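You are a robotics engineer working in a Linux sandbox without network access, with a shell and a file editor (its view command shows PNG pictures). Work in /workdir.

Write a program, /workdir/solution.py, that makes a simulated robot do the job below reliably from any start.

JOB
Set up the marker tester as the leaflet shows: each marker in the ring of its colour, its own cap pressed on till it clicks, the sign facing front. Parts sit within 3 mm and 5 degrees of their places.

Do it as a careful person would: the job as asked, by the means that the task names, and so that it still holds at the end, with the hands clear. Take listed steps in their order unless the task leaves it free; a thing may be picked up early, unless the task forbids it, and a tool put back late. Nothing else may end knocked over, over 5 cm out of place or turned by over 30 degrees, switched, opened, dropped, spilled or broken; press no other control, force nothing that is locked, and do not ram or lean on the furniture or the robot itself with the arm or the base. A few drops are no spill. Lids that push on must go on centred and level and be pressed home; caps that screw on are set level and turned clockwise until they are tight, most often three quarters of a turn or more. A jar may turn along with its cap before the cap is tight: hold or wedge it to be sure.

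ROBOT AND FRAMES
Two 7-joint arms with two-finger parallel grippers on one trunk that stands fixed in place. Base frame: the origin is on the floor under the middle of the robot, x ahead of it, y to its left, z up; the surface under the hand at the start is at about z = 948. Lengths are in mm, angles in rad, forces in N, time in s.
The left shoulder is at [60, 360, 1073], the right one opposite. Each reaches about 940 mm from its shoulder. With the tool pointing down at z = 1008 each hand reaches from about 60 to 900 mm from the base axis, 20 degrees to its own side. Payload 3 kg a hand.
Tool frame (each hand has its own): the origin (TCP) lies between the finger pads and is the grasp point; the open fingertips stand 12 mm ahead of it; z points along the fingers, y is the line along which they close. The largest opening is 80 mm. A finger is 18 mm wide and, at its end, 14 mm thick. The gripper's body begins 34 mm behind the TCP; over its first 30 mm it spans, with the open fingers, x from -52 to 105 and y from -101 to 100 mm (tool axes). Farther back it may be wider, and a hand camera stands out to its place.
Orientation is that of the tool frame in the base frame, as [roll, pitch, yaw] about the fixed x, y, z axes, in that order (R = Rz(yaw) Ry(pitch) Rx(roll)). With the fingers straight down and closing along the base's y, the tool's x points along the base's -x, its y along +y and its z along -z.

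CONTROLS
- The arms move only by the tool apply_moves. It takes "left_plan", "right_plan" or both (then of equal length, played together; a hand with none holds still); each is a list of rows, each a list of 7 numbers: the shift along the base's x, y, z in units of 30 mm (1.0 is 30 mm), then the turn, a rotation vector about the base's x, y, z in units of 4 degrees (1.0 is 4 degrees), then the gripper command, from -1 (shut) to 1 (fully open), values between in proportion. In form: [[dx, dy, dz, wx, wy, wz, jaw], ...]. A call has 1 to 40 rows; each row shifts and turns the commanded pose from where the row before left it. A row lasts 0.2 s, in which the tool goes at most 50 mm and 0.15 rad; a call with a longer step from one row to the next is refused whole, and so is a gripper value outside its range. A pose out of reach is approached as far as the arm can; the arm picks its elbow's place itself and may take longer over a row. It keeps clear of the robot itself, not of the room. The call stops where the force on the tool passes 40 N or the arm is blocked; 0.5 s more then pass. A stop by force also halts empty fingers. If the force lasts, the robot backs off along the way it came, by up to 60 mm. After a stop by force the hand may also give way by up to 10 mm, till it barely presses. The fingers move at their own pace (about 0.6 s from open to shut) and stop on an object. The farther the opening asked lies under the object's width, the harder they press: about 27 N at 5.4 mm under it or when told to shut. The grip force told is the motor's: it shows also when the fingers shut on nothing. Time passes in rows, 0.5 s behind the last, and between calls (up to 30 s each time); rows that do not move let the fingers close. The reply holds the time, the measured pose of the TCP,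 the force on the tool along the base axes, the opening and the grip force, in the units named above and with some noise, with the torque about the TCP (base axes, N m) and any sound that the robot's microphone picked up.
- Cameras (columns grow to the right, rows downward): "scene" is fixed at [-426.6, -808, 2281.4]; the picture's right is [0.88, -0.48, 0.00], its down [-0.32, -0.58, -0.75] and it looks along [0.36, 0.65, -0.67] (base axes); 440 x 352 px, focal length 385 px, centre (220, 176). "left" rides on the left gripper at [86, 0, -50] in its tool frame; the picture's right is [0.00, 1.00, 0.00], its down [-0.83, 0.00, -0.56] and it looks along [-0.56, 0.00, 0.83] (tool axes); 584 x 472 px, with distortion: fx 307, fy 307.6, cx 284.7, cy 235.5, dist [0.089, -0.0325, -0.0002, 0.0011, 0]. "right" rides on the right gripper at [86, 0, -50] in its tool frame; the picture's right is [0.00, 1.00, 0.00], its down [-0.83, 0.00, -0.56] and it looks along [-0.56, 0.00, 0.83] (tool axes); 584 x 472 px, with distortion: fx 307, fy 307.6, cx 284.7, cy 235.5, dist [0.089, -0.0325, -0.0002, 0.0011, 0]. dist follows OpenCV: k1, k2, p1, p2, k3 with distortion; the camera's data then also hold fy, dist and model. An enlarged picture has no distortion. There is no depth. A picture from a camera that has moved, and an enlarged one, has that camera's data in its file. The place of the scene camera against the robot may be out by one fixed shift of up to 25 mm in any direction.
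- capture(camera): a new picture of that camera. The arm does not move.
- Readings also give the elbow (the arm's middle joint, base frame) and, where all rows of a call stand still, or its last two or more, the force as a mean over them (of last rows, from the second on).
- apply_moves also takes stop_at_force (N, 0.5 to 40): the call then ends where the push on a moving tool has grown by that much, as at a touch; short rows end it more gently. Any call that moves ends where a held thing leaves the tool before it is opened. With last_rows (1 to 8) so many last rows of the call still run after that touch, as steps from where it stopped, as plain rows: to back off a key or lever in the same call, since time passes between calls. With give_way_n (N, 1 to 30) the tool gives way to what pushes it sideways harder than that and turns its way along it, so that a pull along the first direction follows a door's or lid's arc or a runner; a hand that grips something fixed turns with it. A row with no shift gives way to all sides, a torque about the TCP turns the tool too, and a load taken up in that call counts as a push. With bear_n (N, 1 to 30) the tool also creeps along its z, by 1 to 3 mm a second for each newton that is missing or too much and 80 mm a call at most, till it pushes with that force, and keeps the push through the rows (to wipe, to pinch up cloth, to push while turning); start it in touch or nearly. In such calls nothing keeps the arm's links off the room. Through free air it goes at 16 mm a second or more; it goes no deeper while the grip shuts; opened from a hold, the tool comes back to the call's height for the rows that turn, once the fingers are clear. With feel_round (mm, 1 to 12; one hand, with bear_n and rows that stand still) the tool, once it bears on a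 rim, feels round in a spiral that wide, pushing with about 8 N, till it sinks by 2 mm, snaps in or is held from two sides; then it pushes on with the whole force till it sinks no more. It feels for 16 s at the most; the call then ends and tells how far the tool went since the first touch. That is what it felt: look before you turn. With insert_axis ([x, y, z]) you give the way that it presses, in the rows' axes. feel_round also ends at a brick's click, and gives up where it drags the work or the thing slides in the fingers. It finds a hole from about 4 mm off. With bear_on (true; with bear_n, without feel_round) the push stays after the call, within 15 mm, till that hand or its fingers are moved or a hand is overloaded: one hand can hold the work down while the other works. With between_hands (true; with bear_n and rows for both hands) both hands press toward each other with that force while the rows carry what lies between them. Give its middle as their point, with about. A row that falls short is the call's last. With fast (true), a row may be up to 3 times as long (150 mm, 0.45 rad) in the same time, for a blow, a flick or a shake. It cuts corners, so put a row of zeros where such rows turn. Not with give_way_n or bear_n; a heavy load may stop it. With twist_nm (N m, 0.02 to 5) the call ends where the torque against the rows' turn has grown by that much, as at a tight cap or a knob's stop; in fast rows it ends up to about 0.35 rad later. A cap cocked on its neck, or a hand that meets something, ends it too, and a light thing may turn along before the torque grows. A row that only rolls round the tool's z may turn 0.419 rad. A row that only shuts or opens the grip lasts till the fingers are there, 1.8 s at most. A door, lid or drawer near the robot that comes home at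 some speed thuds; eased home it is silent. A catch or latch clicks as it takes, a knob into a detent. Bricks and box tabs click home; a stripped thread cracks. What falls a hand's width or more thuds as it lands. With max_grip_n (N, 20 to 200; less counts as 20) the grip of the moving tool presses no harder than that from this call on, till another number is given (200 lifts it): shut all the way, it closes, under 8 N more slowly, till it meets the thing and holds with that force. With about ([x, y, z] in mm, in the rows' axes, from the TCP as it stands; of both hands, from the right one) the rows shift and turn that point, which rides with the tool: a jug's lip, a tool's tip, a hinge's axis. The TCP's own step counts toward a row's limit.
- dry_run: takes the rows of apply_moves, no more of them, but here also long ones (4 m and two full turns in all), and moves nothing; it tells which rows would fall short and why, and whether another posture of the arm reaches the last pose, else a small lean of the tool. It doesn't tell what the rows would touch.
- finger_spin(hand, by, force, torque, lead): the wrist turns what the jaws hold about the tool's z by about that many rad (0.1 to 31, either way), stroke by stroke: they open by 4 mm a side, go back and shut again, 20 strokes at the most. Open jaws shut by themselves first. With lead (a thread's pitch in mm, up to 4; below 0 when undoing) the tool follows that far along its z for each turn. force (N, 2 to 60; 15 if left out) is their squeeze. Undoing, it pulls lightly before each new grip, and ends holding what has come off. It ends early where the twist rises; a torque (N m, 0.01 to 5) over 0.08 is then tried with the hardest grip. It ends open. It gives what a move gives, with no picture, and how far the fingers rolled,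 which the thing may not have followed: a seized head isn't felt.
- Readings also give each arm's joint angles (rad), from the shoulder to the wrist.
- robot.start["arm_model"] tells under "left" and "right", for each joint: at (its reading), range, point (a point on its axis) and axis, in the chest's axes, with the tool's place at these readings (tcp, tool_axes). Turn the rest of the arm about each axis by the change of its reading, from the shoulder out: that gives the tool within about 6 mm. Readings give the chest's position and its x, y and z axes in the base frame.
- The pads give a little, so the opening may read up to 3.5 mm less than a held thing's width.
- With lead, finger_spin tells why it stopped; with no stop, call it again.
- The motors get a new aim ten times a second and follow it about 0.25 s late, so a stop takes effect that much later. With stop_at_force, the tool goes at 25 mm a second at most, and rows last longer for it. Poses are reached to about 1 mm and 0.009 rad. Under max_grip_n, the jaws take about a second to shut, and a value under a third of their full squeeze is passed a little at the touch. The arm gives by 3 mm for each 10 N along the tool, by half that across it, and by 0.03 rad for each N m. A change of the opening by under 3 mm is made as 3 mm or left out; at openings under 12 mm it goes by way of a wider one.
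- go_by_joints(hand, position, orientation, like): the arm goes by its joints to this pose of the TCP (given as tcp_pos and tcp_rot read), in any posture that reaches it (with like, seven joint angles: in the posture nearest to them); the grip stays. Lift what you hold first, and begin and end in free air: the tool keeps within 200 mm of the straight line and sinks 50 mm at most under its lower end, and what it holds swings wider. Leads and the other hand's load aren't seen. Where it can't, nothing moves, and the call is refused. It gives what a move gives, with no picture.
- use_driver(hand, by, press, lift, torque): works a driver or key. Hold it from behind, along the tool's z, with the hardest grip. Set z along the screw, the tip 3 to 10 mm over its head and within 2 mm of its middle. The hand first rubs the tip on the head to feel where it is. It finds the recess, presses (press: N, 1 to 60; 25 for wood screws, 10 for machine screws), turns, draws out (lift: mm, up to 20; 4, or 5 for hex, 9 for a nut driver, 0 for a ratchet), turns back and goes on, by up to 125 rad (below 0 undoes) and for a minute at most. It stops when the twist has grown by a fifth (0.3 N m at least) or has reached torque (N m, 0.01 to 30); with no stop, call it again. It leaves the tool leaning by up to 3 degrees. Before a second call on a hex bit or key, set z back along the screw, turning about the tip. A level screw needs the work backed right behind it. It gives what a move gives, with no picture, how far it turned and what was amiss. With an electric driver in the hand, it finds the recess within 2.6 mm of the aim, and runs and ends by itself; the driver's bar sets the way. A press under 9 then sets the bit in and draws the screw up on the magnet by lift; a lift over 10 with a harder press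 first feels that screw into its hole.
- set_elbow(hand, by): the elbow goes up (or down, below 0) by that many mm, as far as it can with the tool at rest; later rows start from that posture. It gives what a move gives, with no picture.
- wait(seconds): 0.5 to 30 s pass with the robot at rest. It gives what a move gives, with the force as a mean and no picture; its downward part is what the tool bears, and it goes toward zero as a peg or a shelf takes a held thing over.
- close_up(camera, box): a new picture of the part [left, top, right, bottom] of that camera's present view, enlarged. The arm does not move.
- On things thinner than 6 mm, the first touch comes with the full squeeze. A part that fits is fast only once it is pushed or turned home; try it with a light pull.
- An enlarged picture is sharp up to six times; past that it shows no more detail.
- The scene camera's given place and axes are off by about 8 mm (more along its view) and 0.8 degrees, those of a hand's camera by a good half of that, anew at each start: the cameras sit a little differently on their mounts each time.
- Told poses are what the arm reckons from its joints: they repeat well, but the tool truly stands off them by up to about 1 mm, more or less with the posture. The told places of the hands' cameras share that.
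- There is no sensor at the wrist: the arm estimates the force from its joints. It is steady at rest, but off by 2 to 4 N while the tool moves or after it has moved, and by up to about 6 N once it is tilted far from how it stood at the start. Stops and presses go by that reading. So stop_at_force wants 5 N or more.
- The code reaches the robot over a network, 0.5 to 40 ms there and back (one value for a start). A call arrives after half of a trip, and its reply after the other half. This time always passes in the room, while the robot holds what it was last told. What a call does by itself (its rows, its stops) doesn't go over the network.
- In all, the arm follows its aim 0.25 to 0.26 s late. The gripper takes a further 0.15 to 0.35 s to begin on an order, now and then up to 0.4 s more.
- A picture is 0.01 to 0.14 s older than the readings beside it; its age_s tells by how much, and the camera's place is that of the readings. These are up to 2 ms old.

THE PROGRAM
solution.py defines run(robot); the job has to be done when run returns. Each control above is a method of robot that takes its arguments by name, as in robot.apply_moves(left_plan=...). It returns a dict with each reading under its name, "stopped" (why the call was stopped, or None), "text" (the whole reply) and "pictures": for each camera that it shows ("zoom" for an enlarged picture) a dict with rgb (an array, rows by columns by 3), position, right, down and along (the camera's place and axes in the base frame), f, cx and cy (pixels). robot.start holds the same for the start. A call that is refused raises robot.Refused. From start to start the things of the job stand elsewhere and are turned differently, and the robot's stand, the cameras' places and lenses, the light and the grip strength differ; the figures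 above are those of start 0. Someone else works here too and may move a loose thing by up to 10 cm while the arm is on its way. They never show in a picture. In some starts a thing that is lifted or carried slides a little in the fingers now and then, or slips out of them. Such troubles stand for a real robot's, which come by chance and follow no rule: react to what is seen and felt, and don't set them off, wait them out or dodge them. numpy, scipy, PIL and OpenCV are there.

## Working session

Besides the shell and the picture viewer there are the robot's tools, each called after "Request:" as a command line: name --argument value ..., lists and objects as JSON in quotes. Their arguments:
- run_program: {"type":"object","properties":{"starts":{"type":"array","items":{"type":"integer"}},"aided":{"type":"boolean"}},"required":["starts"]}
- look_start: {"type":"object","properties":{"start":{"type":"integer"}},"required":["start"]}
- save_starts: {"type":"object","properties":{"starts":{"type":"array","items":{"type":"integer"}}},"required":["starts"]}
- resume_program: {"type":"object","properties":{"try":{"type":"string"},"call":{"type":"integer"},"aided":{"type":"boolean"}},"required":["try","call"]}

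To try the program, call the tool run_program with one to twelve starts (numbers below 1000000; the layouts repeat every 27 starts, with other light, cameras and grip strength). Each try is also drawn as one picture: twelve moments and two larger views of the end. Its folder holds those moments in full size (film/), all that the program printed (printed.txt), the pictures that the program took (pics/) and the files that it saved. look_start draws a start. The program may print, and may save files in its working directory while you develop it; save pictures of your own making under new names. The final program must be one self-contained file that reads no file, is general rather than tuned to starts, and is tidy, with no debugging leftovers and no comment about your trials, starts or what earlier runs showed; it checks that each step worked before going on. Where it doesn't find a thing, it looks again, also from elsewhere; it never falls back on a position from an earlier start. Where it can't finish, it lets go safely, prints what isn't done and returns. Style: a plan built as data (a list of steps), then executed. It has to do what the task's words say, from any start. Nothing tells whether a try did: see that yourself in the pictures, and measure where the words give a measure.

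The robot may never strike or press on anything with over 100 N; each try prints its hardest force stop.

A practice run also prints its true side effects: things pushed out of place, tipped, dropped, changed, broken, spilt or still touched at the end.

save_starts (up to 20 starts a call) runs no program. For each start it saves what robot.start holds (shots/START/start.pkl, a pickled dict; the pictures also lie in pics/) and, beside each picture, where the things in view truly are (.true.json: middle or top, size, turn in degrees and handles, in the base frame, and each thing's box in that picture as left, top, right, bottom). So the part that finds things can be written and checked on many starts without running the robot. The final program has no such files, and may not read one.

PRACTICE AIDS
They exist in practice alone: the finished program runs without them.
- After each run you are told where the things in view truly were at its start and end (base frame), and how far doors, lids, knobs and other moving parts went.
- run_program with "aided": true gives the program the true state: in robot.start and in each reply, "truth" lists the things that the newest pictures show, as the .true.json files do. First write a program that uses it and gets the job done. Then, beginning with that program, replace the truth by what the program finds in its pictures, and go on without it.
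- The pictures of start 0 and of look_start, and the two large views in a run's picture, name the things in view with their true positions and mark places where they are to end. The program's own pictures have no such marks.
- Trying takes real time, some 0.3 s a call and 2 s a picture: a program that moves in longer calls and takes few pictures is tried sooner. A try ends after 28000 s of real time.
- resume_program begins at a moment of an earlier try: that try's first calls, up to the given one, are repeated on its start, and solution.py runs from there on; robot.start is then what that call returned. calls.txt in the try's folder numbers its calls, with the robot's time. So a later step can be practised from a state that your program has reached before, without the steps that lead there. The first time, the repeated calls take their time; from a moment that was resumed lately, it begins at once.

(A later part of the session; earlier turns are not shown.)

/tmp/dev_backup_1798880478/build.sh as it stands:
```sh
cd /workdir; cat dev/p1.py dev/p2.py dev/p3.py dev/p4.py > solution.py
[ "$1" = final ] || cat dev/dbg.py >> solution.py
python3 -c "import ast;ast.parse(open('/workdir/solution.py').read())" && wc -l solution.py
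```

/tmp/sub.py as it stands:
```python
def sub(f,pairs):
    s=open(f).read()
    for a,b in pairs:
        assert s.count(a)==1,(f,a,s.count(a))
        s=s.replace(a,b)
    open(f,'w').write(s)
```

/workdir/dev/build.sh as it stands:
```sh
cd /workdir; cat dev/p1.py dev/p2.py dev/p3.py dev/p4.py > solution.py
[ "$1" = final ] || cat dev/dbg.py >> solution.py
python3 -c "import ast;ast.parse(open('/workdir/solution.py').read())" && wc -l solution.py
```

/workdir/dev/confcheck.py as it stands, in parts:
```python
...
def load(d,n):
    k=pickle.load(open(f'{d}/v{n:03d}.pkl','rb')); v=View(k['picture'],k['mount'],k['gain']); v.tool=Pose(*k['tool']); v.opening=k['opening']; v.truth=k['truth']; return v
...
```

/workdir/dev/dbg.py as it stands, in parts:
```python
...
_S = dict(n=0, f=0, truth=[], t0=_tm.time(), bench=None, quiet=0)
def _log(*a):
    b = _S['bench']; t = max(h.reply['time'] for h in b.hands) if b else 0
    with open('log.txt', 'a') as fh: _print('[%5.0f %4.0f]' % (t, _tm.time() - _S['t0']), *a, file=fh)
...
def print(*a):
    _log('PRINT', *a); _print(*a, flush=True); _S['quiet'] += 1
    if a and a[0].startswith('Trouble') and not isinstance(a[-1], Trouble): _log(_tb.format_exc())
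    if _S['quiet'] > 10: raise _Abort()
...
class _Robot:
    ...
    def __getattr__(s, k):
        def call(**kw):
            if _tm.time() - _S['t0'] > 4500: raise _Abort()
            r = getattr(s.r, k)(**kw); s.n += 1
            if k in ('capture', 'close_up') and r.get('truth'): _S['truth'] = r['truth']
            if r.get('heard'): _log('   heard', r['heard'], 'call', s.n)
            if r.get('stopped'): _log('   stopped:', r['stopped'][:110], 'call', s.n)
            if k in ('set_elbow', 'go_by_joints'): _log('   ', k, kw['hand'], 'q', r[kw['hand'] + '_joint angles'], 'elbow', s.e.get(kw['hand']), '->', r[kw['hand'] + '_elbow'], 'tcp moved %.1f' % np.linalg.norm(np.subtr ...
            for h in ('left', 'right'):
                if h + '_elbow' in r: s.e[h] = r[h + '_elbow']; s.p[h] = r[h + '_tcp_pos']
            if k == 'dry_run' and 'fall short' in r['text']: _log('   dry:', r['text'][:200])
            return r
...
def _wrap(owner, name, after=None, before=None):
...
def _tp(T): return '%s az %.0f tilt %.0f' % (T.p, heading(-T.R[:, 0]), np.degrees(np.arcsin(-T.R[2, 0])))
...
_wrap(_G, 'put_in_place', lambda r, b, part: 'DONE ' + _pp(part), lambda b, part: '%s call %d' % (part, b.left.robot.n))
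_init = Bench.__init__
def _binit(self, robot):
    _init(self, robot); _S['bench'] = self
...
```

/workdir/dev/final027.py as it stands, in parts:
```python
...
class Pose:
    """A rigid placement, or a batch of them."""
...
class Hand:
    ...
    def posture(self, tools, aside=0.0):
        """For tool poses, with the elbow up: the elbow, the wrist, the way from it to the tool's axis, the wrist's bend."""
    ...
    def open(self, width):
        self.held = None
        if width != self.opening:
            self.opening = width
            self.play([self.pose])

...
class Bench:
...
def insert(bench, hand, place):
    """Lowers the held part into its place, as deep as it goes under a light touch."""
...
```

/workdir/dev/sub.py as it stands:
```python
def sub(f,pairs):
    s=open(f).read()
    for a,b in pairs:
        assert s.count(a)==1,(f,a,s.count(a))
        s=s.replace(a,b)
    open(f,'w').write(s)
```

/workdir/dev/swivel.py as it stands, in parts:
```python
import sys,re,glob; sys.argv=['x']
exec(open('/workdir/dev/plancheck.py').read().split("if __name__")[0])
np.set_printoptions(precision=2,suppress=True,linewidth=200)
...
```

View /tmp/ends027.png

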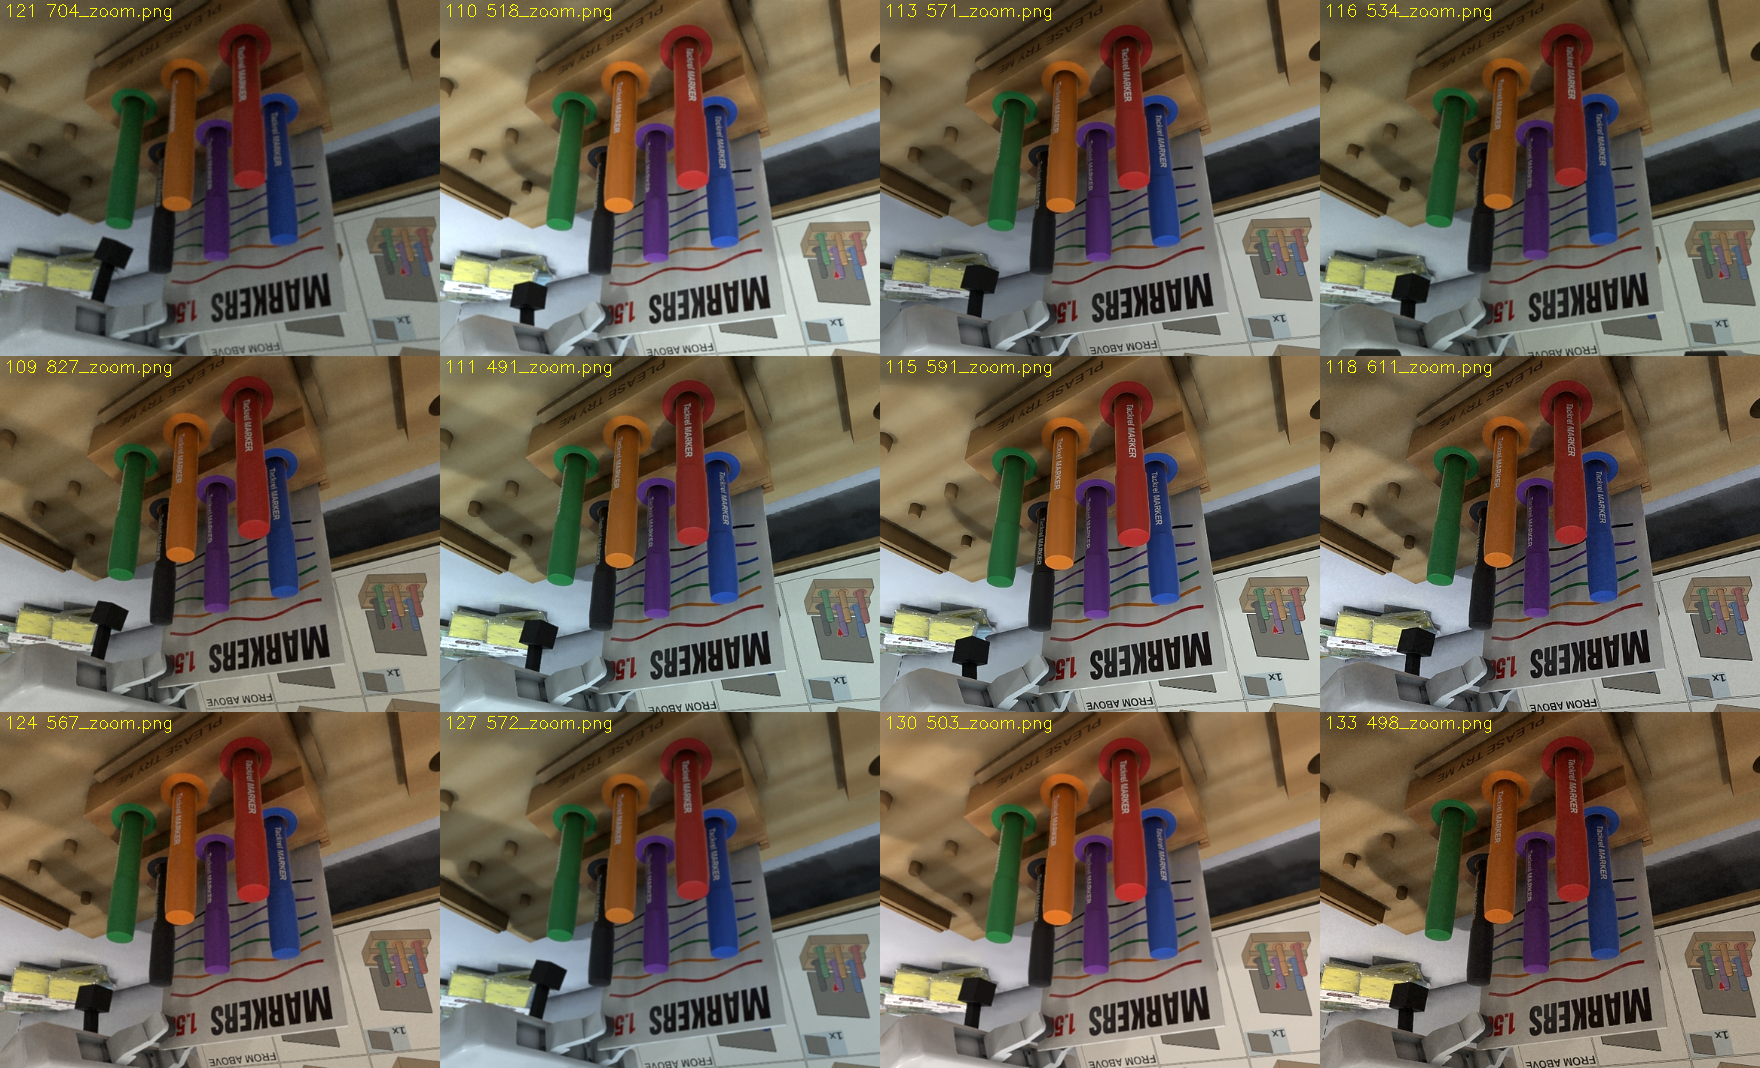

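```bash
cd /workdir; mkdir -p dev/bak027; cp dev/p?.py dev/bak027/; python3 - <<'E'
import sys; sys.path.insert(0,'/workdir/dev')
from sub import sub
sub('dev/dbg.py',[("""            for h in ('left', 'right'):
""","""            if k == 'apply_moves' and _S.get('trace'):
                h = 'left' if 'left_plan' in kw else 'right'; H = getattr(_S['bench'], h); T = Pose(r[h + '_tcp_pos'], Rotation.from_euler('xyz', r[h + '_tcp_rot']).as_matrix())
                _log('      mv', s.n, h, len(kw[h + '_plan']), _tp(T), 'q', r[h + '_joint angles'], 'elbow', r[h + '_elbow'], 'bend %.0f' % H.posture(T)[3])
            for h in ('left', 'right'):
"""),
("_init = Bench.__init__\n","_wrap(Bench, 'find_sign', None, lambda b, s: _S.update(trace=b.surveyed))\n_init = Bench.__init__\n")])
E
sh dev/build.sh; cat dev/swivel.py | head -50
```

```text
1745 solution.py
import sys,re,glob; sys.argv=['x']
exec(open('/workdir/dev/plancheck.py').read().split("if __name__")[0])
np.set_printoptions(precision=2,suppress=True,linewidth=200)
num=lambda s:np.array([float(x) for x in re.findall(r'-?\d+\.?\d*',s)])
D=[]
for f in sorted(glob.glob('/workdir/runs/02[02]_start*/log.txt')):
    n=int(f.split('start')[1].split('/')[0])%27; b=make(n); H={'left':b.left,'right':b.right}; tr=None
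    for l in open(f):
        if m:=re.search(r'look -> v\d+ (\w+) (\[.*?\]) az (\S+) tilt (\S+) elbow (\[.*?\])',l):
            D.append((H[m[1]],Pose(num(m[2]),pointing(float(m[3]),float(m[4]))),num(m[5]),'look',f))
        if m:=re.search(r'final=\w+ (\w+) cost.*pick (\[.*?\]) az (\S+) tilt (\S+) place',l): tr=m
        if tr and (m:=re.search(r'grip -> opening \S+ at (\[.*?\]) off .* elbow (\[.*?\])',l)):
            D.append((H[tr[1]],Pose(num(m[1]),pointing(float(tr[3]),float(tr[4]))),num(m[2]),'grip',f))
def swivel(h,T,e):
    _,w,_,_=h.posture(T); line=unit(w-h.shoulder); up=unit(UP-line*line[2]); side=np.cross(up,line)*h.outward
    v=e-h.shoulder; return np.degrees(np.arctan2(v@side,v@up)),-np.degrees(np.arcsin(T.axis@side)),line,side
if __name__=='__main__':
  for s in ('left','right'):
    X=[];Y=[]
    for h,T,e,k,f in D:
        if h.side!=s: continue
        sw,lean,line,side=swivel(h,T,e); X.append([1,lean,h.outward*heading(line),h.roll(T),h.ease(T)]); Y.append(sw)
    X=np.array(X);Y=np.array(Y); print(s,len(Y),'swivel pct',np.percentile(Y,[0,1,10,50,90,99,100]))
    for cols in ([0,1],[0,1,2],[0,1,2,3],[0,1,2,3,4]):
        c=np.linalg.lstsq(X[:,cols],Y,rcond=None)[0]; r=Y-X[:,cols]@c; print(cols,c,'res',r.std().round(1),np.percentile(r,[0,1,10,90,99,100]))
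    for lo in range(-50,50,10):
        k=(X[:,1]>=lo)&(X[:,1]<lo+10)
        if k.any(): print('  lean',lo,k.sum(),np.percentile(Y[k],[0,10,50,90,100]).round())
  b=make(2); T=Pose((789.7,-110.4,1037.7),Rotation.from_euler('xyz',[-3.126,0.532,-1.999]).as_matrix())
  print(b.right.posture(T), swivel(b.right,T,np.array([337.1,-437.9,1228]))[:2], b.right.clearance(batch([T]),b.cloud(),959,58))
```

Request:
run_program --starts '[111,121]' --aided true

```text
start 111: the program ran to its end; ended at 599 s after 452 calls; force stops 0; side effects: none; picture: runs/028_start111/film.png
truly, at the start (base frame, mm): tester marker middle [790.0, 285.0, 1022.0], turned -90.0 degrees; tester marker middle [720.0, 285.0, 1022.0], turned -90.0 degrees; tester marker middle [790.0, 345.0, 1022.0], turned -90.0 degrees; tester marker middle [650.0, 285.0, 1022.0], turned -90.0 degrees; tester marker middle [720.0, 345.0, 1022.0], turned -90.0 degrees; tester marker middle [650.0, 345.0, 1022.0], turned -90.0 degrees; marker sign middle [755.0, -172.0, 1046.0], turned 180.0 degrees; marker cap middle [790.0, -105.0, 982.0], turned -90.0 degrees; marker cap middle [650.0, -45.0, 982.0], turned -90.0 degrees; marker cap middle [720.0, -45.0, 982.0], turned -90.0 degrees; marker cap middle [790.0, -45.0, 982.0], turned -90.0 degrees; marker cap middle [650.0, -105.0, 982.0], turned -90.0 degrees; marker cap middle [720.0, -105.0, 982.0], turned -90.0 degrees; marker kit board middle [725.0, 110.0, 965.0], turned -90.0 degrees; wooden marker stand middle [741.0, 110.0, 986.0], turned -90.0 degrees
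truly, at the end (base frame, mm): tester marker middle [708.0, 162.0, 1030.0], turned -111.0 degrees; tester marker middle [708.0, 110.0, 1030.0], turned -90.0 degrees; tester marker middle [708.0, 58.0, 1030.0], turned -70.0 degrees; tester marker middle [754.0, 162.0, 1050.0], turned -140.0 degrees; tester marker middle [754.0, 110.0, 1050.0], turned -81.0 degrees; tester marker middle [754.0, 58.0, 1050.0], turned -80.0 degrees; marker sign middle [791.0, 110.0, 1081.0], turned -90.0 degrees; marker cap middle [708.0, 162.0, 1082.0], turned -81.0 degrees; marker cap middle [708.0, 110.0, 1082.0], turned -91.0 degrees; marker cap middle [708.0, 58.0, 1082.0], turned -61.0 degrees; marker cap middle [754.0, 162.0, 1102.0], turned -101.0 degrees; marker cap middle [754.0, 110.0, 1102.0], turned -62.0 degrees; marker cap middle [754.0, 58.0, 1102.0], turned -80.0 degrees
truly, parts that move: kitchen scale tare button slides from 0 (shut) to 2 (open) mm: -0 at the start, -0 to -0 on the way, -0 at the end
The marker tester is set up.

start 121: the program ran to its end; ended at 462 s after 750 calls; force stops 0; side effects: none; picture: runs/028_start121/film.png
truly, at the start (base frame, mm): tester marker middle [790.0, 335.0, 1022.0], turned -90.0 degrees; tester marker middle [720.0, 335.0, 1022.0], turned -90.0 degrees; tester marker middle [790.0, 395.0, 1022.0], turned -90.0 degrees; tester marker middle [650.0, 335.0, 1022.0], turned -90.0 degrees; tester marker middle [720.0, 395.0, 1022.0], turned -90.0 degrees; tester marker middle [650.0, 395.0, 1022.0], turned -90.0 degrees; marker sign middle [755.0, -122.0, 1046.0], turned 180.0 degrees; marker cap middle [790.0, -55.0, 982.0], turned -90.0 degrees; marker cap middle [650.0, 5.0, 982.0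], turned -90.0 degrees; marker cap middle [720.0, 5.0, 982.0], turned -90.0 degrees; marker cap middle [798.0, -10.0, 969.0], turned -60.0 degrees; marker cap middle [636.0, -39.0, 969.0], turned -72.0 degrees; marker cap middle [720.0, -55.0, 982.0], turned -90.0 degrees; kitchen scale tare button middle [619.0, 630.0, 967.0], slid to -0.0 (shut 0.0, open 2.0); marker kit board middle [725.0, 160.0, 965.0], turned -90.0 degrees; wooden marker stand middle [741.0, 160.0, 986.0], turned -90.0 degrees
truly, at the end (base frame, mm): tester marker middle [790.0, 335.0, 1022.0], turned -90.0 degrees; tester marker middle [720.0, 335.0, 1022.0], turned -90.0 degrees; tester marker middle [790.0, 395.0, 1022.0], turned -90.0 degrees; tester marker middle [754.0, 212.0, 1050.0], turned -120.0 degrees; tester marker middle [754.0, 159.0, 1050.0], turned -80.0 degrees; tester marker middle [754.0, 108.0, 1050.0], turned -90.0 degrees; marker sign middle [755.0, -122.0, 1046.0], turned 180.0 degrees; marker cap middle [790.0, -55.0, 982.0], turned -90.0 degrees; marker cap middle [650.0, 5.0, 982.0], turned -90.0 degrees; marker cap middle [720.0, 5.0, 982.0], turned -90.0 degrees; marker cap middle [616.0, 146.0, 982.0], turned 141.0 degrees; marker cap middle [754.0, 159.0, 1102.0], turned -176.0 degrees; marker cap middle [754.0, 108.0, 1102.0], turned -107.0 degrees; wooden marker stand middle [741.0, 160.0, 986.0], turned -90.0 degrees; marker kit board middle [725.0, 160.0, 965.0], turned -90.0 degrees; marker tester leaflet middle [988.0, 220.0, 1171.0], turned -90.0 degrees
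truly, parts that move: kitchen scale tare button slides from 0 (shut) to 2 (open) mm: -0 at the start, -0 to -0 on the way, -0 at the end
Trouble: the black cap slipped out of the fingers
Trouble: the left hand did not get where it was sent
Trouble while making safe: the left hand found no route
Trouble: the left hand found no place to look from
Trouble while making safe: the left hand found no route
Trouble: the left hand found no place to look from
Trouble while making safe: the left hand found no route
Trouble: the left hand found no place to look from
Trouble while making safe: the left hand found no route
Trouble: the left hand found no place to look from
Trouble while making safe: the left hand found no route
ABORTED
```

```bash
cd /workdir; cp dev/final027.py solution.py; grep -v "fit f" runs/028_start121/log.txt | sed -n '/put_in_place blue cap/,$p' | cut -c1-250 | head -60
```

```text
[  339  292] put_in_place blue cap call 257
[  346  297]    look -> v43 right [ 628.1 -108.  1169.9] az 30 tilt 31 elbow [111.8, -333.0, 1394.0] dz 0 q [0.23, -0.077, 0.176]
[  346  297]    accept -> (np.True_, 'blue cap at [800.1 -11.1 969.5] tilt 90.0 head 30 err [1.1 1.9 1.5] (tilt 90 yaw 30.0)')
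[  346  297]    mouth_evidence -> -2.66
[  346  297]    tell_ends -> (np.True_, 'blue cap at [800.1 -11.1 969.5] tilt 90.0 head -150 err [1.1 1.9 1.5] (tilt 90 yaw 30.0)')
[  346  299]    choose_transfer -> blue cap final=False left cost 29.4 open 55 pick [800.1 -11.1 979.5] az 130 tilt -25 place [610.7 240.2 979.5] az 80 tilt -25
[  372  314]    accept -> (np.True_, 'blue cap at [799.2 -12.3 969.5] tilt 90.0 head -150 err [0.2 0.7 1.5] (tilt 90 yaw 30.0)')
[  376  316]    feel -> touched=False off [-0.  -0.1  0.3] F [0.4, 1.5, 2.0]
[  378  318]    grip -> opening 47.1 at [799.3 -12.3 979.5] off [0.1 0.  0. ] elbow [331.8, 266.1, 1227.0] call 278
[  399  343]    feel -> touched=False off [0.5 0.2 1.1] F [-0.2, -0.2, 4.4]
[  402  345]    choose_transfer -> blue cap final=True left cost 8.4 open 28 pick [598.2 242.6 977.2] az 171 tilt -45 place [ 746.1  214.9 1115.7] az -19 tilt 45
[  420  357]     set_elbow left q [0.258, -0.059, 0.024, 2.532, 0.487, 0.037, -2.576] elbow [121.0, 342.2, 1393.1] -> [121.0, 342.2, 1393.1] tcp moved 0.2
[  424  360]     set_elbow left q [0.173, -0.047, 0.091, 2.602, 0.225, -0.15, -2.927] elbow [124.9, 341.0, 1393.1] -> [124.9, 341.0, 1393.1] tcp moved 0.0
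[  427  362]    accept -> (np.True_, 'blue cap at [610.6 241.9 969.5] tilt 90.0 head 161 err [-0.4  0.9  1.5] (tilt 90 yaw -19.0)')
[  432  365]    feel -> touched=False off [ 0.4  0.2 -0.1] F [1.2, 2.1, 2.6]
[  433  366]    grip -> opening 18.3 at [598.6 246.3 977.6] off [ 0.4 -0.  -0. ] elbow [177.9, 353.0, 1377.0] call 305
[  434  368]    dry: left hand would fall short: row 4, 5, 6 (row 4: joint 5, 6 at its end (1 is at the shoulder); short by 41.0 mm and 0.506 rad; another posture of the arm reaches the last pose)
[  434  369]    dry: left hand would fall short: row 5, 6 (row 5: joint 6, 7 at its end (1 is at the shoulder); short by 30.0 mm and 0.506 rad; another posture of the arm reaches the last pose)
[  438  374]     set_elbow left q [0.307, 0.157, -0.236, 1.768, -2.676, -0.492, 0.504] elbow [189.1, 338.8, 1373.0] -> [189.0, 338.9, 1371.9] tcp moved 0.4
[  441  377]     set_elbow left q [0.126, 0.248, -0.003, 1.559, -2.845, -0.574, 1.353] elbow [215.1, 340.1, 1360.1] -> [216.1, 340.0, 1359.1] tcp moved 0.6
[  443  379]     set_elbow left q [0.169, 0.257, -0.047, 1.538, -2.848, -0.574, 1.496] elbow [218.0, 336.8, 1358.2] -> [218.0, 336.8, 1358.2] tcp moved 0.1
[  444  380]     set_elbow left q [0.18, 0.265, -0.063, 1.52, -2.833, -0.579, 1.555] elbow [221.0, 336.1, 1356.0] -> [220.0, 336.2, 1356.0] tcp moved 0.2
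[  446  382]     set_elbow left q [0.182, 0.262, -0.072, 1.524, -2.808, -0.567, 1.595] elbow [220.0, 337.1, 1356.9] -> [220.0, 337.1, 1356.9] tcp moved 0.1
[  448  384]     set_elbow left q [0.206, 0.274, -0.098, 1.501, -2.812, -0.581, 1.67] elbow [223.0, 334.0, 1355.0] -> [223.0, 334.0, 1355.0] tcp moved 0.1
[  449  384] PRINT Trouble: the left hand did not get where it was sent
[  449  388]    stopped: stopped in row 10 (left hand): the held thing left the tool; the commanded pose is now the measured one call 323
[  454  390]     set_elbow left q [1.518, 0.321, -1.447, 2.026, -2.012, -0.501, 2.072] elbow [147.1, 255.1, 1370.2] -> [147.1, 255.1, 1370.2] tcp moved 0.4
[  455  390]    dry: left hand would fall short: row 1, 2 (row 1: joint 6, 7 at its end (1 is at the shoulder); short by 171.0 mm and 0.419 rad; another posture of the arm reaches the last pose)
[  455  390]    dry: left hand would fall short: row 1, 2, 3 (row 1: joint 6, 7 at its end (1 is at the shoulder); short by 31.0 mm and 0.017 rad; another posture of the arm reaches the last pose)
[  455  390]    dry: left hand would fall short: row 2, 3 (row 2: joint 6, 7 at its end (1 is at the shoulder); short by 157.0 mm and 0.454 rad; another posture of the arm reaches the last pose)
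[  455  390]    dry: left hand would fall short: row 1, 2, 3 (row 1: joint 6, 7 at its end (1 is at the shoulder); short by 93.0 mm and 0.0 rad; another posture of the arm reaches the last pose)
[  455  390]    dry: left hand would fall short: row 1, 2 (row 1: joint 6, 7 at its end (1 is at the shoulder); short by 171.0 mm and 0.419 rad; another posture of the arm reaches the last pose)
[  455  391]    dry: left hand would fall short: row 2, 3 (row 2: joint 6, 7 at its end (1 is at the shoulder); short by 178.0 mm and 0.436 rad; another posture of the arm reaches the last pose)
[  455  391]    dry: left hand would fall short: row 2, 3 (row 2: joint 6, 7 at its end (1 is at the shoulder); short by 159.0 mm and 0.436 rad; another posture of the arm reaches the last pose)
[  455  391]    dry: left hand would fall short: row 1, 2, 3 (row 1: joint 6, 7 at its end (1 is at the shoulder); short by 171.0 mm and 0.419 rad; another posture of the arm reaches the last pose)
[  455  391] PRINT Trouble while making safe: the left hand found no route
[  455  391] put_in_place blue cap call 334
[  455  391] find blue cap
[  455  391]    dry: left hand would fall short: row 1, 2 (row 1: joint 6, 7 at its end (1 is at the shoulder); short by 79.0 mm and 0.349 rad; another posture of the arm reaches the last pose)
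[  455  391]    dry: left hand would fall short: row 1, 2, 3 (row 1: joint 6, 7 at its end (1 is at the shoulder); short by 31.0 mm and 0.017 rad; another posture of the arm reaches the last pose)
[  455  391]    dry: left hand would fall short: row 1, 2, 3 (row 1: joint 6, 7 at its end (1 is at the shoulder); short by 93.0 mm and 0.0 rad; another posture of the arm reaches the last pose)
[  455  391]    dry: left hand would fall short: row 1, 2, 3 (row 1: joint 6, 7 at its end (1 is at the shoulder); short by 101.0 mm and 0.367 rad; another posture of the arm reaches the last pose)
[  455  391]    dry: left hand would fall short: row 1, 2 (row 1: joint 6, 7 at its end (1 is at the shoulder); short by 79.0 mm and 0.349 rad; another posture of the arm reaches the last pose)
[  455  391]    dry: left hand would fall short: row 1, 2, 3 (row 1: joint 6, 7 at its end (1 is at the shoulder); short by 3.0 mm and 0.017 rad; another posture of the arm reaches the last pose)
[  455  391]    dry: left hand would fall short: row 2, 3 (row 2: joint 6, 7 at its end (1 is at the shoulder); short by 86.0 mm and 0.367 rad; another posture of the arm reaches the last pose)
[  455  391]    dry: left hand would fall short: row 1, 2, 3 (row 1: joint 6, 7 at its end (1 is at the shoulder); short by 33.0 mm and 0.07 rad; another posture of the arm reaches the last pose)
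[  455  392]    dry: left hand would fall short: row 1, 2, 3 (row 1: joint 6, 7 at its end (1 is at the shoulder); short by 35.0 mm and 0.314 rad; another posture of the arm reaches the last pose)
[  455  392]    dry: left hand would fall short: row 1, 2, 3, 4 (row 1: joint 6, 7 at its end (1 is at the shoulder); short by 31.0 mm and 0.017 rad; another posture of the arm reaches the last pose)
[  455  392]    dry: left hand would fall short: row 1, 2, 3, 4 (row 1: joint 6, 7 at its end (1 is at the shoulder); short by 48.0 mm and 0.314 rad; another posture of the arm reaches the last pose)
[  455  392]    dry: left hand would fall short: row 1, 2, 3, 4 (row 1: joint 6, 7 at its end (1 is at the shoulder); short by 93.0 mm and 0.0 rad; another posture of the arm reaches the last pose)
[  455  392]    dry: left hand would fall short: row 1, 2, 3 (row 1: joint 6, 7 at its end (1 is at the shoulder); short by 35.0 mm and 0.314 rad; another posture of the arm reaches the last pose)
[  455  392]    dry: left hand would fall short: row 1, 2, 3 (row 1: joint 6, 7 at its end (1 is at the shoulder); short by 8.0 mm and 0.07 rad; another posture of the arm reaches the last pose)
[  455  392]    dry: left hand would fall short: row 2, 3 (row 2: joint 6, 7 at its end (1 is at the shoulder); short by 58.0 mm and 0.524 rad; another posture of the arm reaches the last pose)
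[  455  392]    dry: left hand would fall short: row 1, 2, 3 (row 1: joint 6, 7 at its end (1 is at the shoulder); short by 4.0 mm and 0.07 rad; another posture of the arm reaches the last pose)
[  455  392]    dry: left hand would fall short: row 1, 2, 3 (row 1: joint 6, 7 at its end (1 is at the shoulder); short by 48.0 mm and 0.314 rad; another posture of the arm reaches the last pose)
[  455  392]    dry: left hand would fall short: row 1, 2, 3, 4 (row 1: joint 6, 7 at its end (1 is at the shoulder); short by 31.0 mm and 0.017 rad; another posture of the arm reaches the last pose)
[  455  392]    dry: left hand would fall short: row 1, 2, 3, 4 (row 1: joint 6, 7 at its end (1 is at the shoulder); short by 93.0 mm and 0.0 rad; another posture of the arm reaches the last pose)
[  455  392]    dry: left hand would fall short: row 1, 2, 3, 4 (row 1: joint 6, 7 at its end (1 is at the shoulder); short by 61.0 mm and 0.314 rad; another posture of the arm reaches the last pose)
[  455  393]    dry: left hand would fall short: row 1, 2, 3 (row 1: joint 6, 7 at its end (1 is at the shoulder); short by 48.0 mm and 0.314 rad; another posture of the arm reaches the last pose)
[  455  393]    dry: left hand would fall short: row 2, 3 (row 2: joint 6, 7 at its end (1 is at the shoulder); short by 77.0 mm and 0.524 rad; another posture of the arm reaches the last pose)
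```

View /workdir/runs/028_start121/film.png

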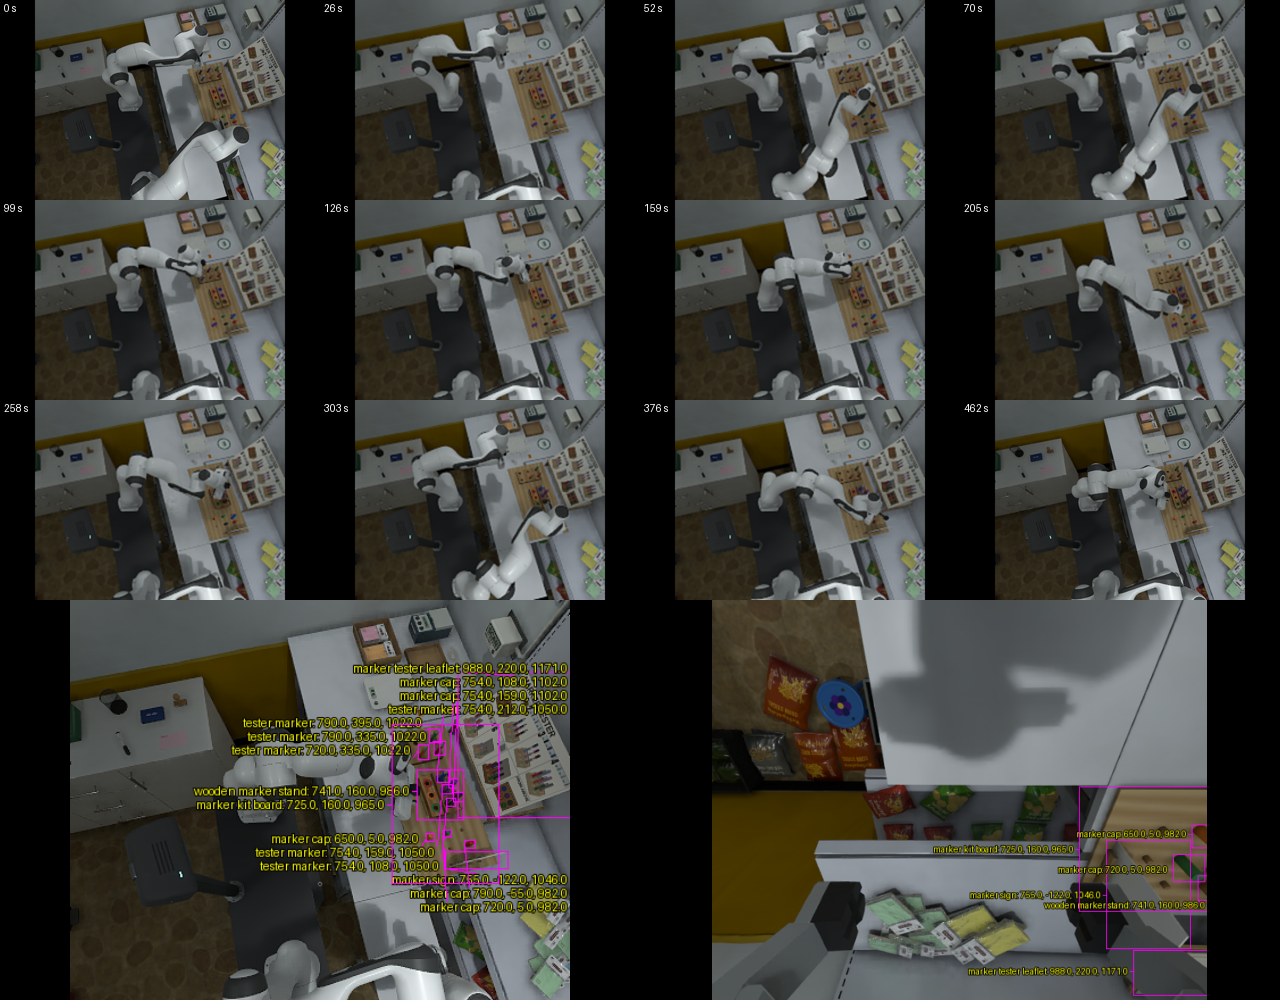

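```bash
cd /workdir; python3 - <<'E'
import pickle,numpy as np
np.set_printoptions(precision=3,suppress=True,linewidth=200)
s=pickle.load(open('shots/0/start.pkl','rb'))
for h in ('left','right'):
    print(h,{k:np.array(v) for k,v in s['arm_model'][h].items()})
def rd(f): return [(int(l.split()[0]),float(l.split()[1]),l.split()[3]) for l in open(f) if l[0].isdigit()]
a,b=rd('runs/027_start111/calls.txt'),rd('runs/028_start111/calls.txt')
import difflib
sm=difflib.SequenceMatcher(None,[x[2] for x in a],[x[2] for x in b],autojunk=False)
for op,i1,i2,j1,j2 in sm.get_opcodes():
    if op!='equal': print(op,a[i1:i2],b[j1:j2]); continue
    for i,j in zip(range(i1,i2),range(j1,j2)):
        if i and j:
            da,db=a[i][1]-a[i-1][1],b[j][1]-b[j-1][1]
            if abs(da-db)>0.6 and a[i][2]=='apply_moves': print(a[i],b[j],round(da,1),round(db,1))
E
grep -v "fit f" runs/028_start111/log.txt | sed -n '/find_sign None/,$p' | tail -48 | cut -c1-220 | sed 's/  */ /g'
```

```text
left {'at': array([ 0.099, -0.323,  0.088,  1.918,  0.028,  1.545,  0.182]), 'range': array([[-2.862,  2.862],
       [-1.728,  1.728],
       [-2.862,  2.862],
       [ 0.105,  3.037],
       [-2.862,  2.862],
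       [-0.576,  3.124],
       [-3.648,  2.077]]), 'point': array([[ 60. , 360. ,   0. ],
       [ 60. , 360. ,   0. ],
       [-39.9, 369.9, 299.6],
       [ 37. , 355. , 325.7],
       [416.2, 282.9, 398.4],
       [416.2, 282.9, 398.4],
       [502.7, 267. , 291.4]]), 'axis': array([[ 0.   ,  0.   , -1.   ],
       [ 0.099,  0.995,  0.   ],
       [ 0.316, -0.032, -0.948],
       [ 0.181,  0.983,  0.028],
       [-0.983,  0.181,  0.025],
       [ 0.181,  0.984, -0.   ],
       [-0.   ,  0.   ,  1.   ]]), 'slides': array([False, False, False, False, False, False, False]), 'tcp': array([502.8, 266.9, 191.4]), 'tool_axes': array([[-1.,  0., -0.],
       [ 0.,  1., -0.],
       [ 0., -0., -1.]])}
right {'at': array([ 0.087, -0.069,  0.069,  1.675,  0.005,  1.536,  0.155]), 'range': array([[-2.862,  2.862],
       [-1.728,  1.728],
       [-2.862,  2.862],
       [ 0.105,  3.037],
       [-2.862,  2.862],
       [-0.576,  3.124],
       [-3.648,  2.077]]), 'point': array([[  60. , -360. ,    0. ],
       [  60. , -360. ,    0. ],
       [  38.1, -361.9,  315.2],
       [ 119.4, -349.1,  321. ],
       [ 501.4, -289. ,  389.9],
       [ 501.4, -289. ,  389.9],
       [ 588.3, -275.3,  282.9]]), 'axis': array([[ 0.   ,  0.   ,  1.   ],
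       [-0.087,  0.996,  0.   ],
       [-0.069, -0.006,  0.998],
       [-0.155,  0.988, -0.005],
       [ 0.987,  0.155, -0.035],
       [-0.155,  0.988, -0.   ],
       [ 0.   , -0.   , -1.   ]]), 'slides': array([False, False, False, False, False, False, False]), 'tcp': array([ 588.3, -275.4,  182.9]), 'tool_axes': array([[-1., -0.,  0.],
       [-0.,  1., -0.],
       [ 0., -0., -1.]])}
insert [] [(52, 50.3, 'set_elbow')]
delete [(53, 50.7, 'set_elbow')] []
(87, 89.8, 'apply_moves') (87, 94.2, 'apply_moves') 4.9 5.6
(94, 96.7, 'apply_moves') (94, 102.7, 'apply_moves') 0.9 2.5
(95, 99.2, 'apply_moves') (95, 103.8, 'apply_moves') 2.5 1.1
delete [(97, 101.9, 'apply_moves')] []
insert [] [(101, 112.5, 'apply_moves')]
delete [(117, 128.5, 'apply_moves')] []
delete [(123, 137.5, 'apply_moves'), (124, 138.4, 'apply_moves')] []
insert [] [(135, 157.9, 'apply_moves')]
(138, 156.7, 'apply_moves') (136, 158.6, 'apply_moves') 2.5 0.7
(157, 186.1, 'apply_moves') (155, 187.4, 'apply_moves') 2.7 1.9
delete [(162, 189.8, 'set_elbow'), (163, 190.8, 'apply_moves'), (164, 191.7, 'apply_moves')] []
(170, 202.9, 'apply_moves') (165, 199.8, 'apply_moves') 2.9 1.4
delete [(171, 204.4, 'apply_moves')] []
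delete [(173, 205.5, 'apply_moves'), (174, 206.4, 'apply_moves'), (175, 207.3, 'apply_moves')] []
(176, 210.0, 'apply_moves') (167, 200.8, 'apply_moves') 2.7 1.0
(208, 256.7, 'apply_moves') (199, 248.8, 'apply_moves') 3.7 2.9
(209, 260.4, 'apply_moves') (200, 251.7, 'apply_moves') 3.7 2.9
(213, 264.4, 'apply_moves') (204, 257.3, 'apply_moves') 0.9 2.7
(215, 267.8, 'apply_moves') (206, 260.0, 'apply_moves') 2.5 1.5
delete [(216, 268.5, 'apply_moves'), (217, 269.5, 'apply_moves'), (218, 271.0, 'apply_moves')] []
(230, 291.8, 'apply_moves') (218, 279.3, 'apply_moves') 3.7 2.9
insert [] [(221, 281.8, 'apply_moves')]
(233, 294.4, 'apply_moves') (222, 284.3, 'apply_moves') 1.0 2.5
(234, 297.1, 'apply_moves') (223, 285.0, 'apply_moves') 2.7 0.7
(249, 317.0, 'apply_moves') (238, 305.1, 'apply_moves') 0.8 1.4
(272, 346.4, 'apply_moves') (261, 335.5, 'apply_moves') 2.2 2.9
insert [] [(262, 337.0, 'apply_moves')]
insert [] [(265, 338.8, 'apply_moves'), (266, 339.6, 'set_elbow')]
delete [(283, 359.2, 'set_elbow')] []
(284, 360.9, 'apply_moves') (275, 353.1, 'apply_moves') 1.7 2.8
insert [] [(278, 354.9, 'apply_moves'), (279, 355.7, 'set_elbow')]
(302, 381.4, 'apply_moves') (295, 372.9, 'apply_moves') 2.8 0.9
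(304, 384.0, 'apply_moves') (297, 376.3, 'apply_moves') 1.5 2.5
insert [] [(298, 377.0, 'apply_moves'), (299, 378.1, 'apply_moves'), (300, 379.7, 'apply_moves')]
(308, 393.7, 'apply_moves') (304, 388.6, 'apply_moves') 3.6 2.9
insert [] [(307, 391.7, 'apply_moves')]
(311, 397.2, 'apply_moves') (308, 392.6, 'apply_moves') 2.0 0.9
delete [(322, 411.9, 'apply_moves'), (323, 412.9, 'apply_moves')] []
insert [] [(335, 430.1, 'apply_moves')]
delete [(347, 449.2, 'apply_moves')] []
delete [(350, 451.1, 'apply_moves'), (351, 451.9, 'set_elbow')] []
insert [] [(354, 456.3, 'apply_moves')]
(379, 494.1, 'apply_moves') (373, 487.5, 'apply_moves') 1.0 2.7
(380, 496.6, 'apply_moves') (374, 488.4, 'apply_moves') 2.5 0.9
delete [(382, 499.2, 'apply_moves')] []
delete [(388, 509.0, 'apply_moves'), (389, 509.9, 'apply_moves')] []
delete [(405, 532.1, 'set_elbow')] []
insert [] [(414, 552.3, 'set_elbow')]
insert [] [(437, 579.6, 'apply_moves'), (438, 580.7, 'apply_moves'), (439, 581.8, 'apply_moves'), (440, 582.0, 'dry_run'), (441, 584.5, 'apply_moves'), (442, 584.5, 'close_up'), (443, 584.6, 'dry_run'), (444, 587.2, 'apply_moves'), (445, 587.2, 'close_up'), (446, 589.0, 'apply_moves')]
(451, 602.2, 'apply_moves') (452, 598.9, 'apply_moves') 2.9 1.3
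delete [(452, 604.9, 'apply_moves')] []
[ 536 512] mv 406 right 1 [ 689. -173.2 1120.1] az -2 tilt 65 q [-0.726, 0.122, 1.002, 2.072, -2.023, 0.323, 2.08] elbow [168.1, -363.0, 1381.0] bend 14
[ 536 512] grip -> opening 2.9 at [ 689. -173.2 1120.1] off [-0.4 -0.5 -0.3] elbow [168.1, -363.0, 1381.0] call 406
[ 536 514] mv 407 right 5 [ 689.5 -172.5 1165.2] az -2 tilt 65 q [-0.74, 0.031, 0.977, 2.049, -1.805, 0.234, 1.906] elbow [147.0, -346.9, 1387.1] bend 12
[ 538 519] mv 409 right 12 [ 704.7 -140.2 1263.7] az 15 tilt 56 q [-0.426, -0.023, 0.724, 1.99, -0.445, 0.216, 0.468] elbow [131.9, -332.8, 1390.1] bend 13
[ 541 523] mv 410 right 12 [ 729. -87.6 1246.9] az 36 tilt 47 q [-0.431, 0.192, 0.862, 1.782, 0.03, 0.422, -0.267] elbow [189.0, -350.1, 1372.9] bend 26
[ 544 526] mv 411 right 12 [ 752.6 -36.2 1229. ] az 54 tilt 47 q [-0.417, 0.506, 1.002, 1.511, 0.087, 0.648, -0.661] elbow [264.0, -374.0, 1328.1] bend 44
[ 547 528] set_elbow right q [-0.131, 0.38, 0.614, 1.499, 0.407, 0.684, -0.836] elbow [264.0, -374.0, 1328.1] -> [244.9, -336.1, 1341.0] tcp moved 0.5
[ 548 533] mv 413 right 12 [ 774.8 10.6 1211.7] az 73 tilt 56 q [-0.105, 0.661, 0.7, 1.189, 0.506, 0.901, -1.183] elbow [308.2, -333.1, 1283.9] bend 61
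[ 551 534] set_elbow right q [-0.016, 0.625, 0.552, 1.18, 0.621, 0.932, -1.227] elbow [308.2, -333.1, 1283.9] -> [301.8, -319.9, 1288.0] tcp moved 0.3
[ 552 537] mv 415 right 9 [ 790. 44.7 1201.6] az 90 tilt 65 q [0.033, 0.88, 0.634, 0.862, 0.635, 1.091, -1.4] elbow [344.0, -302.0, 1223.1] bend 71
[ 555 542] mv 417 left 12 [ 653.7 301.7 1275. ] az -55 tilt 24 q [-0.138, 0.024, 0.11, 1.59, 0.414, 1.4, -1.054] elbow [150.1, 363.1, 1386.9] bend 80
[ 558 544] mv 418 left 6 [ 710.6 275.2 1273.4] az -70 tilt 31 q [-0.129, 0.197, 0.136, 1.403, 0.489, 1.372, -1.279] elbow [202.0, 366.9, 1367.0] bend 79
[ 559 547] mv 419 left 1 [ 710.5 275.4 1273.4] az -70 tilt 31 q [-0.129, 0.197, 0.136, 1.405, 0.49, 1.372, -1.279] elbow [202.0, 366.9, 1367.0] bend 79
[ 561 547] look -> v58 left [ 710.5 275.4 1273.4] az -70 tilt 31 elbow [202.0, 366.9, 1367.0] dz 0 q [-0.129, 0.197, 0.136]
[ 561 551] mv 422 left 10 [ 618.1 197.1 1274.2] az -30 tilt 31 q [-0.044, -0.237, 0.267, 1.984, 0.267, 0.873, -0.403] elbow [63.9, 338.1, 1399.1] bend 49
[ 564 551] look -> v59 left [ 618.1 197.1 1274.2] az -30 tilt 31 elbow [63.9, 338.1, 1399.1] dz 0 q [-0.044, -0.237, 0.267]
[ 564 552] track_stand -> True kit [741.38, 109.69, 958.33] yaw -0.04 truth [([741.0, 110.0, 986.0], -90.0)]
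[ 564 552] sight_sign -> sign at [ 790.9 108.6 1126.4] tilt 0.2 head 107 err [-0.1 -0.4 -0.6] (tilt 0 yaw 0.0)
[ 564 554] mv 424 right 2 [ 790.4 45.4 1200.3] az 90 tilt 65 q [0.035, 0.881, 0.634, 0.86, 0.634, 1.089, -1.4] elbow [343.9, -301.0, 1222.0] bend 71
[ 565 555] mv 425 right 2 [ 789.4 45.6 1201.4] az 91 tilt 66 q [0.031, 0.885, 0.639, 0.857, 0.639, 1.096, -1.408] elbow [344.8, -302.1, 1222.1] bend 72
[ 566 556] mv 426 right 2 [ 789.4 45.7 1201.3] az 91 tilt 66 q [0.031, 0.885, 0.639, 0.859, 0.639, 1.094, -1.408] elbow [344.8, -302.1, 1222.1] bend 72
[ 567 560] mv 427 right 11 [ 789.3 45.1 1155.7] az 90 tilt 65 q [-0.005, 0.876, 0.653, 0.99, 0.672, 1.016, -1.497] elbow [345.1, -310.8, 1225.0] bend 68
[ 569 560] feel -> touched=False off [-0.5 -0.3 1.9] F [-0.7, -0.2, 1.5]
[ 569 563] mv 428 right 3 [ 787.6 44.6 1155.7] az 91 tilt 65 q [-0.01, 0.867, 0.656, 1.007, 0.675, 1.011, -1.504] elbow [343.9, -313.0, 1228.1] bend 68
[ 570 566] mv 429 right 1 [ 787.7 44.5 1155.7] az 91 tilt 65 q [-0.01, 0.867, 0.656, 1.007, 0.675, 1.009, -1.506] elbow [343.9, -313.0, 1228.1] bend 68
[ 572 568] mv 431 left 10 [ 719.6 251.7 1226.7] az -70 tilt 31 q [-0.091, 0.209, 0.145, 1.506, 0.492, 1.246, -1.297] elbow [205.9, 361.2, 1365.0] bend 72
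[ 575 568] look -> v60 left [ 719.6 251.7 1226.7] az -70 tilt 31 elbow [205.9, 361.2, 1365.0] dz 1 q [-0.091, 0.209, 0.145]
[ 575 570] mv 434 left 10 [ 638.9 184.8 1227.9] az -30 tilt 31 q [0.012, -0.155, 0.243, 2.021, 0.251, 0.756, -0.401] elbow [90.0, 340.0, 1398.1] bend 43
[ 577 570] look -> v61 left [ 638.9 184.8 1227.9] az -30 tilt 31 elbow [90.0, 340.0, 1398.1] dz -0 q [0.012, -0.155, 0.243]
[ 577 571] track_stand -> True kit [741.24, 109.53, 958.28] yaw -0.02 truth [([741.0, 110.0, 986.0], -90.0)]
[ 577 571] sight_sign -> sign at [ 793.7 109.1 1079.9] tilt 2.6 head -2 err [ 0.7 -0.9 -1.1] (tilt 3 yaw 0.0)
[ 577 572] mv 436 right 1 [ 787.9 45.9 1153.6] az 89 tilt 65 q [-0.002, 0.878, 0.649, 0.988, 0.667, 1.023, -1.482] elbow [344.9, -311.2, 1224.0] bend 69
[ 578 573] mv 437 right 1 [ 788.6 45.5 1153.6] az 90 tilt 65 q [-0.003, 0.876, 0.649, 0.99, 0.667, 1.019, -1.491] elbow [345.1, -311.1, 1224.9] bend 69
[ 580 576] mv 438 right 3 [ 791.3 45.2 1155.5] az 88 tilt 65 q [0.0, 0.887, 0.649, 0.974, 0.668, 1.021, -1.48] elbow [346.0, -309.8, 1222.0] bend 69
[ 581 577] mv 439 right 1 [ 792.2 45. 1155.6] az 89 tilt 66 q [-0.002, 0.887, 0.653, 0.976, 0.672, 1.016, -1.487] elbow [346.0, -309.8, 1222.0] bend 68
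[ 582 580] mv 441 left 10 [ 718.5 251.7 1227.5] az -70 tilt 31 q [-0.075, 0.202, 0.126, 1.513, 0.497, 1.243, -1.297] elbow [204.1, 359.8, 1366.0] bend 72
[ 584 580] look -> v62 left [ 718.5 251.7 1227.5] az -70 tilt 31 elbow [204.1, 359.8, 1366.0] dz 1 q [-0.075, 0.202, 0.126]
[ 584 582] mv 444 left 10 [ 639.2 185.2 1227.1] az -29 tilt 31 q [0.03, -0.155, 0.227, 2.025, 0.244, 0.754, -0.387] elbow [90.0, 341.0, 1398.2] bend 43
[ 587 582] look -> v63 left [ 639.2 185.2 1227.1] az -29 tilt 31 elbow [90.0, 341.0, 1398.2] dz -0 q [0.03, -0.155, 0.227]
[ 587 583] track_stand -> True kit [741.34, 109.57, 958.3] yaw -0.18 truth [([741.0, 110.0, 986.0], -90.0)]
[ 587 583] sight_sign -> sign at [ 791.6 109.5 1080.7] tilt 0.8 head -5 err [ 0.6 -0.5 -0.3] (tilt 1 yaw 0.0)
[ 587 584] mv 446 right 5 [ 791.8 45.8 1200.4] az 89 tilt 66 q [0.033, 0.89, 0.641, 0.855, 0.637, 1.084, -1.398] elbow [345.1, -300.9, 1220.9] bend 71
[ 589 584] put_in_place -> DONE sign at [ 791.6 109.5 1080.7] tilt 0.8 head -5 err [ 0.6 -0.5 -0.3] (tilt 1 yaw 0.0)
[ 589 586] mv 448 left 10 [ 429.8 410.5 1273.6] az -0 tilt -0 q [-0.19, -0.552, 0.038, 2.089, 0.023, 1.607, -0.159] elbow [-33.0, 339.1, 1385.1] bend 92
[ 592 588] mv 450 right 12 [ 603.4 -192.3 1238.9] az 38 tilt 21 q [-0.335, -0.058, 0.447, 1.78, 0.586, 1.377, -0.738] elbow [124.0, -345.1, 1393.0] bend 78
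[ 595 590] mv 451 right 12 [ 446. -390.4 1270.5] az 4 tilt -0 q [-0.546, -0.541, 0.314, 2.056, 0.206, 1.623, -0.335] elbow [-9.2, -287.9, 1384.0] bend 92
[ 598 590] mv 452 right 4 [ 430.1 -409.9 1273.1] az 0 tilt 0 q [-0.569, -0.588, 0.298, 2.087, 0.164, 1.62, -0.311] elbow [-19.1, -280.1, 1380.1] bend 92
[ 599 590] PRINT The marker tester is set up.
```

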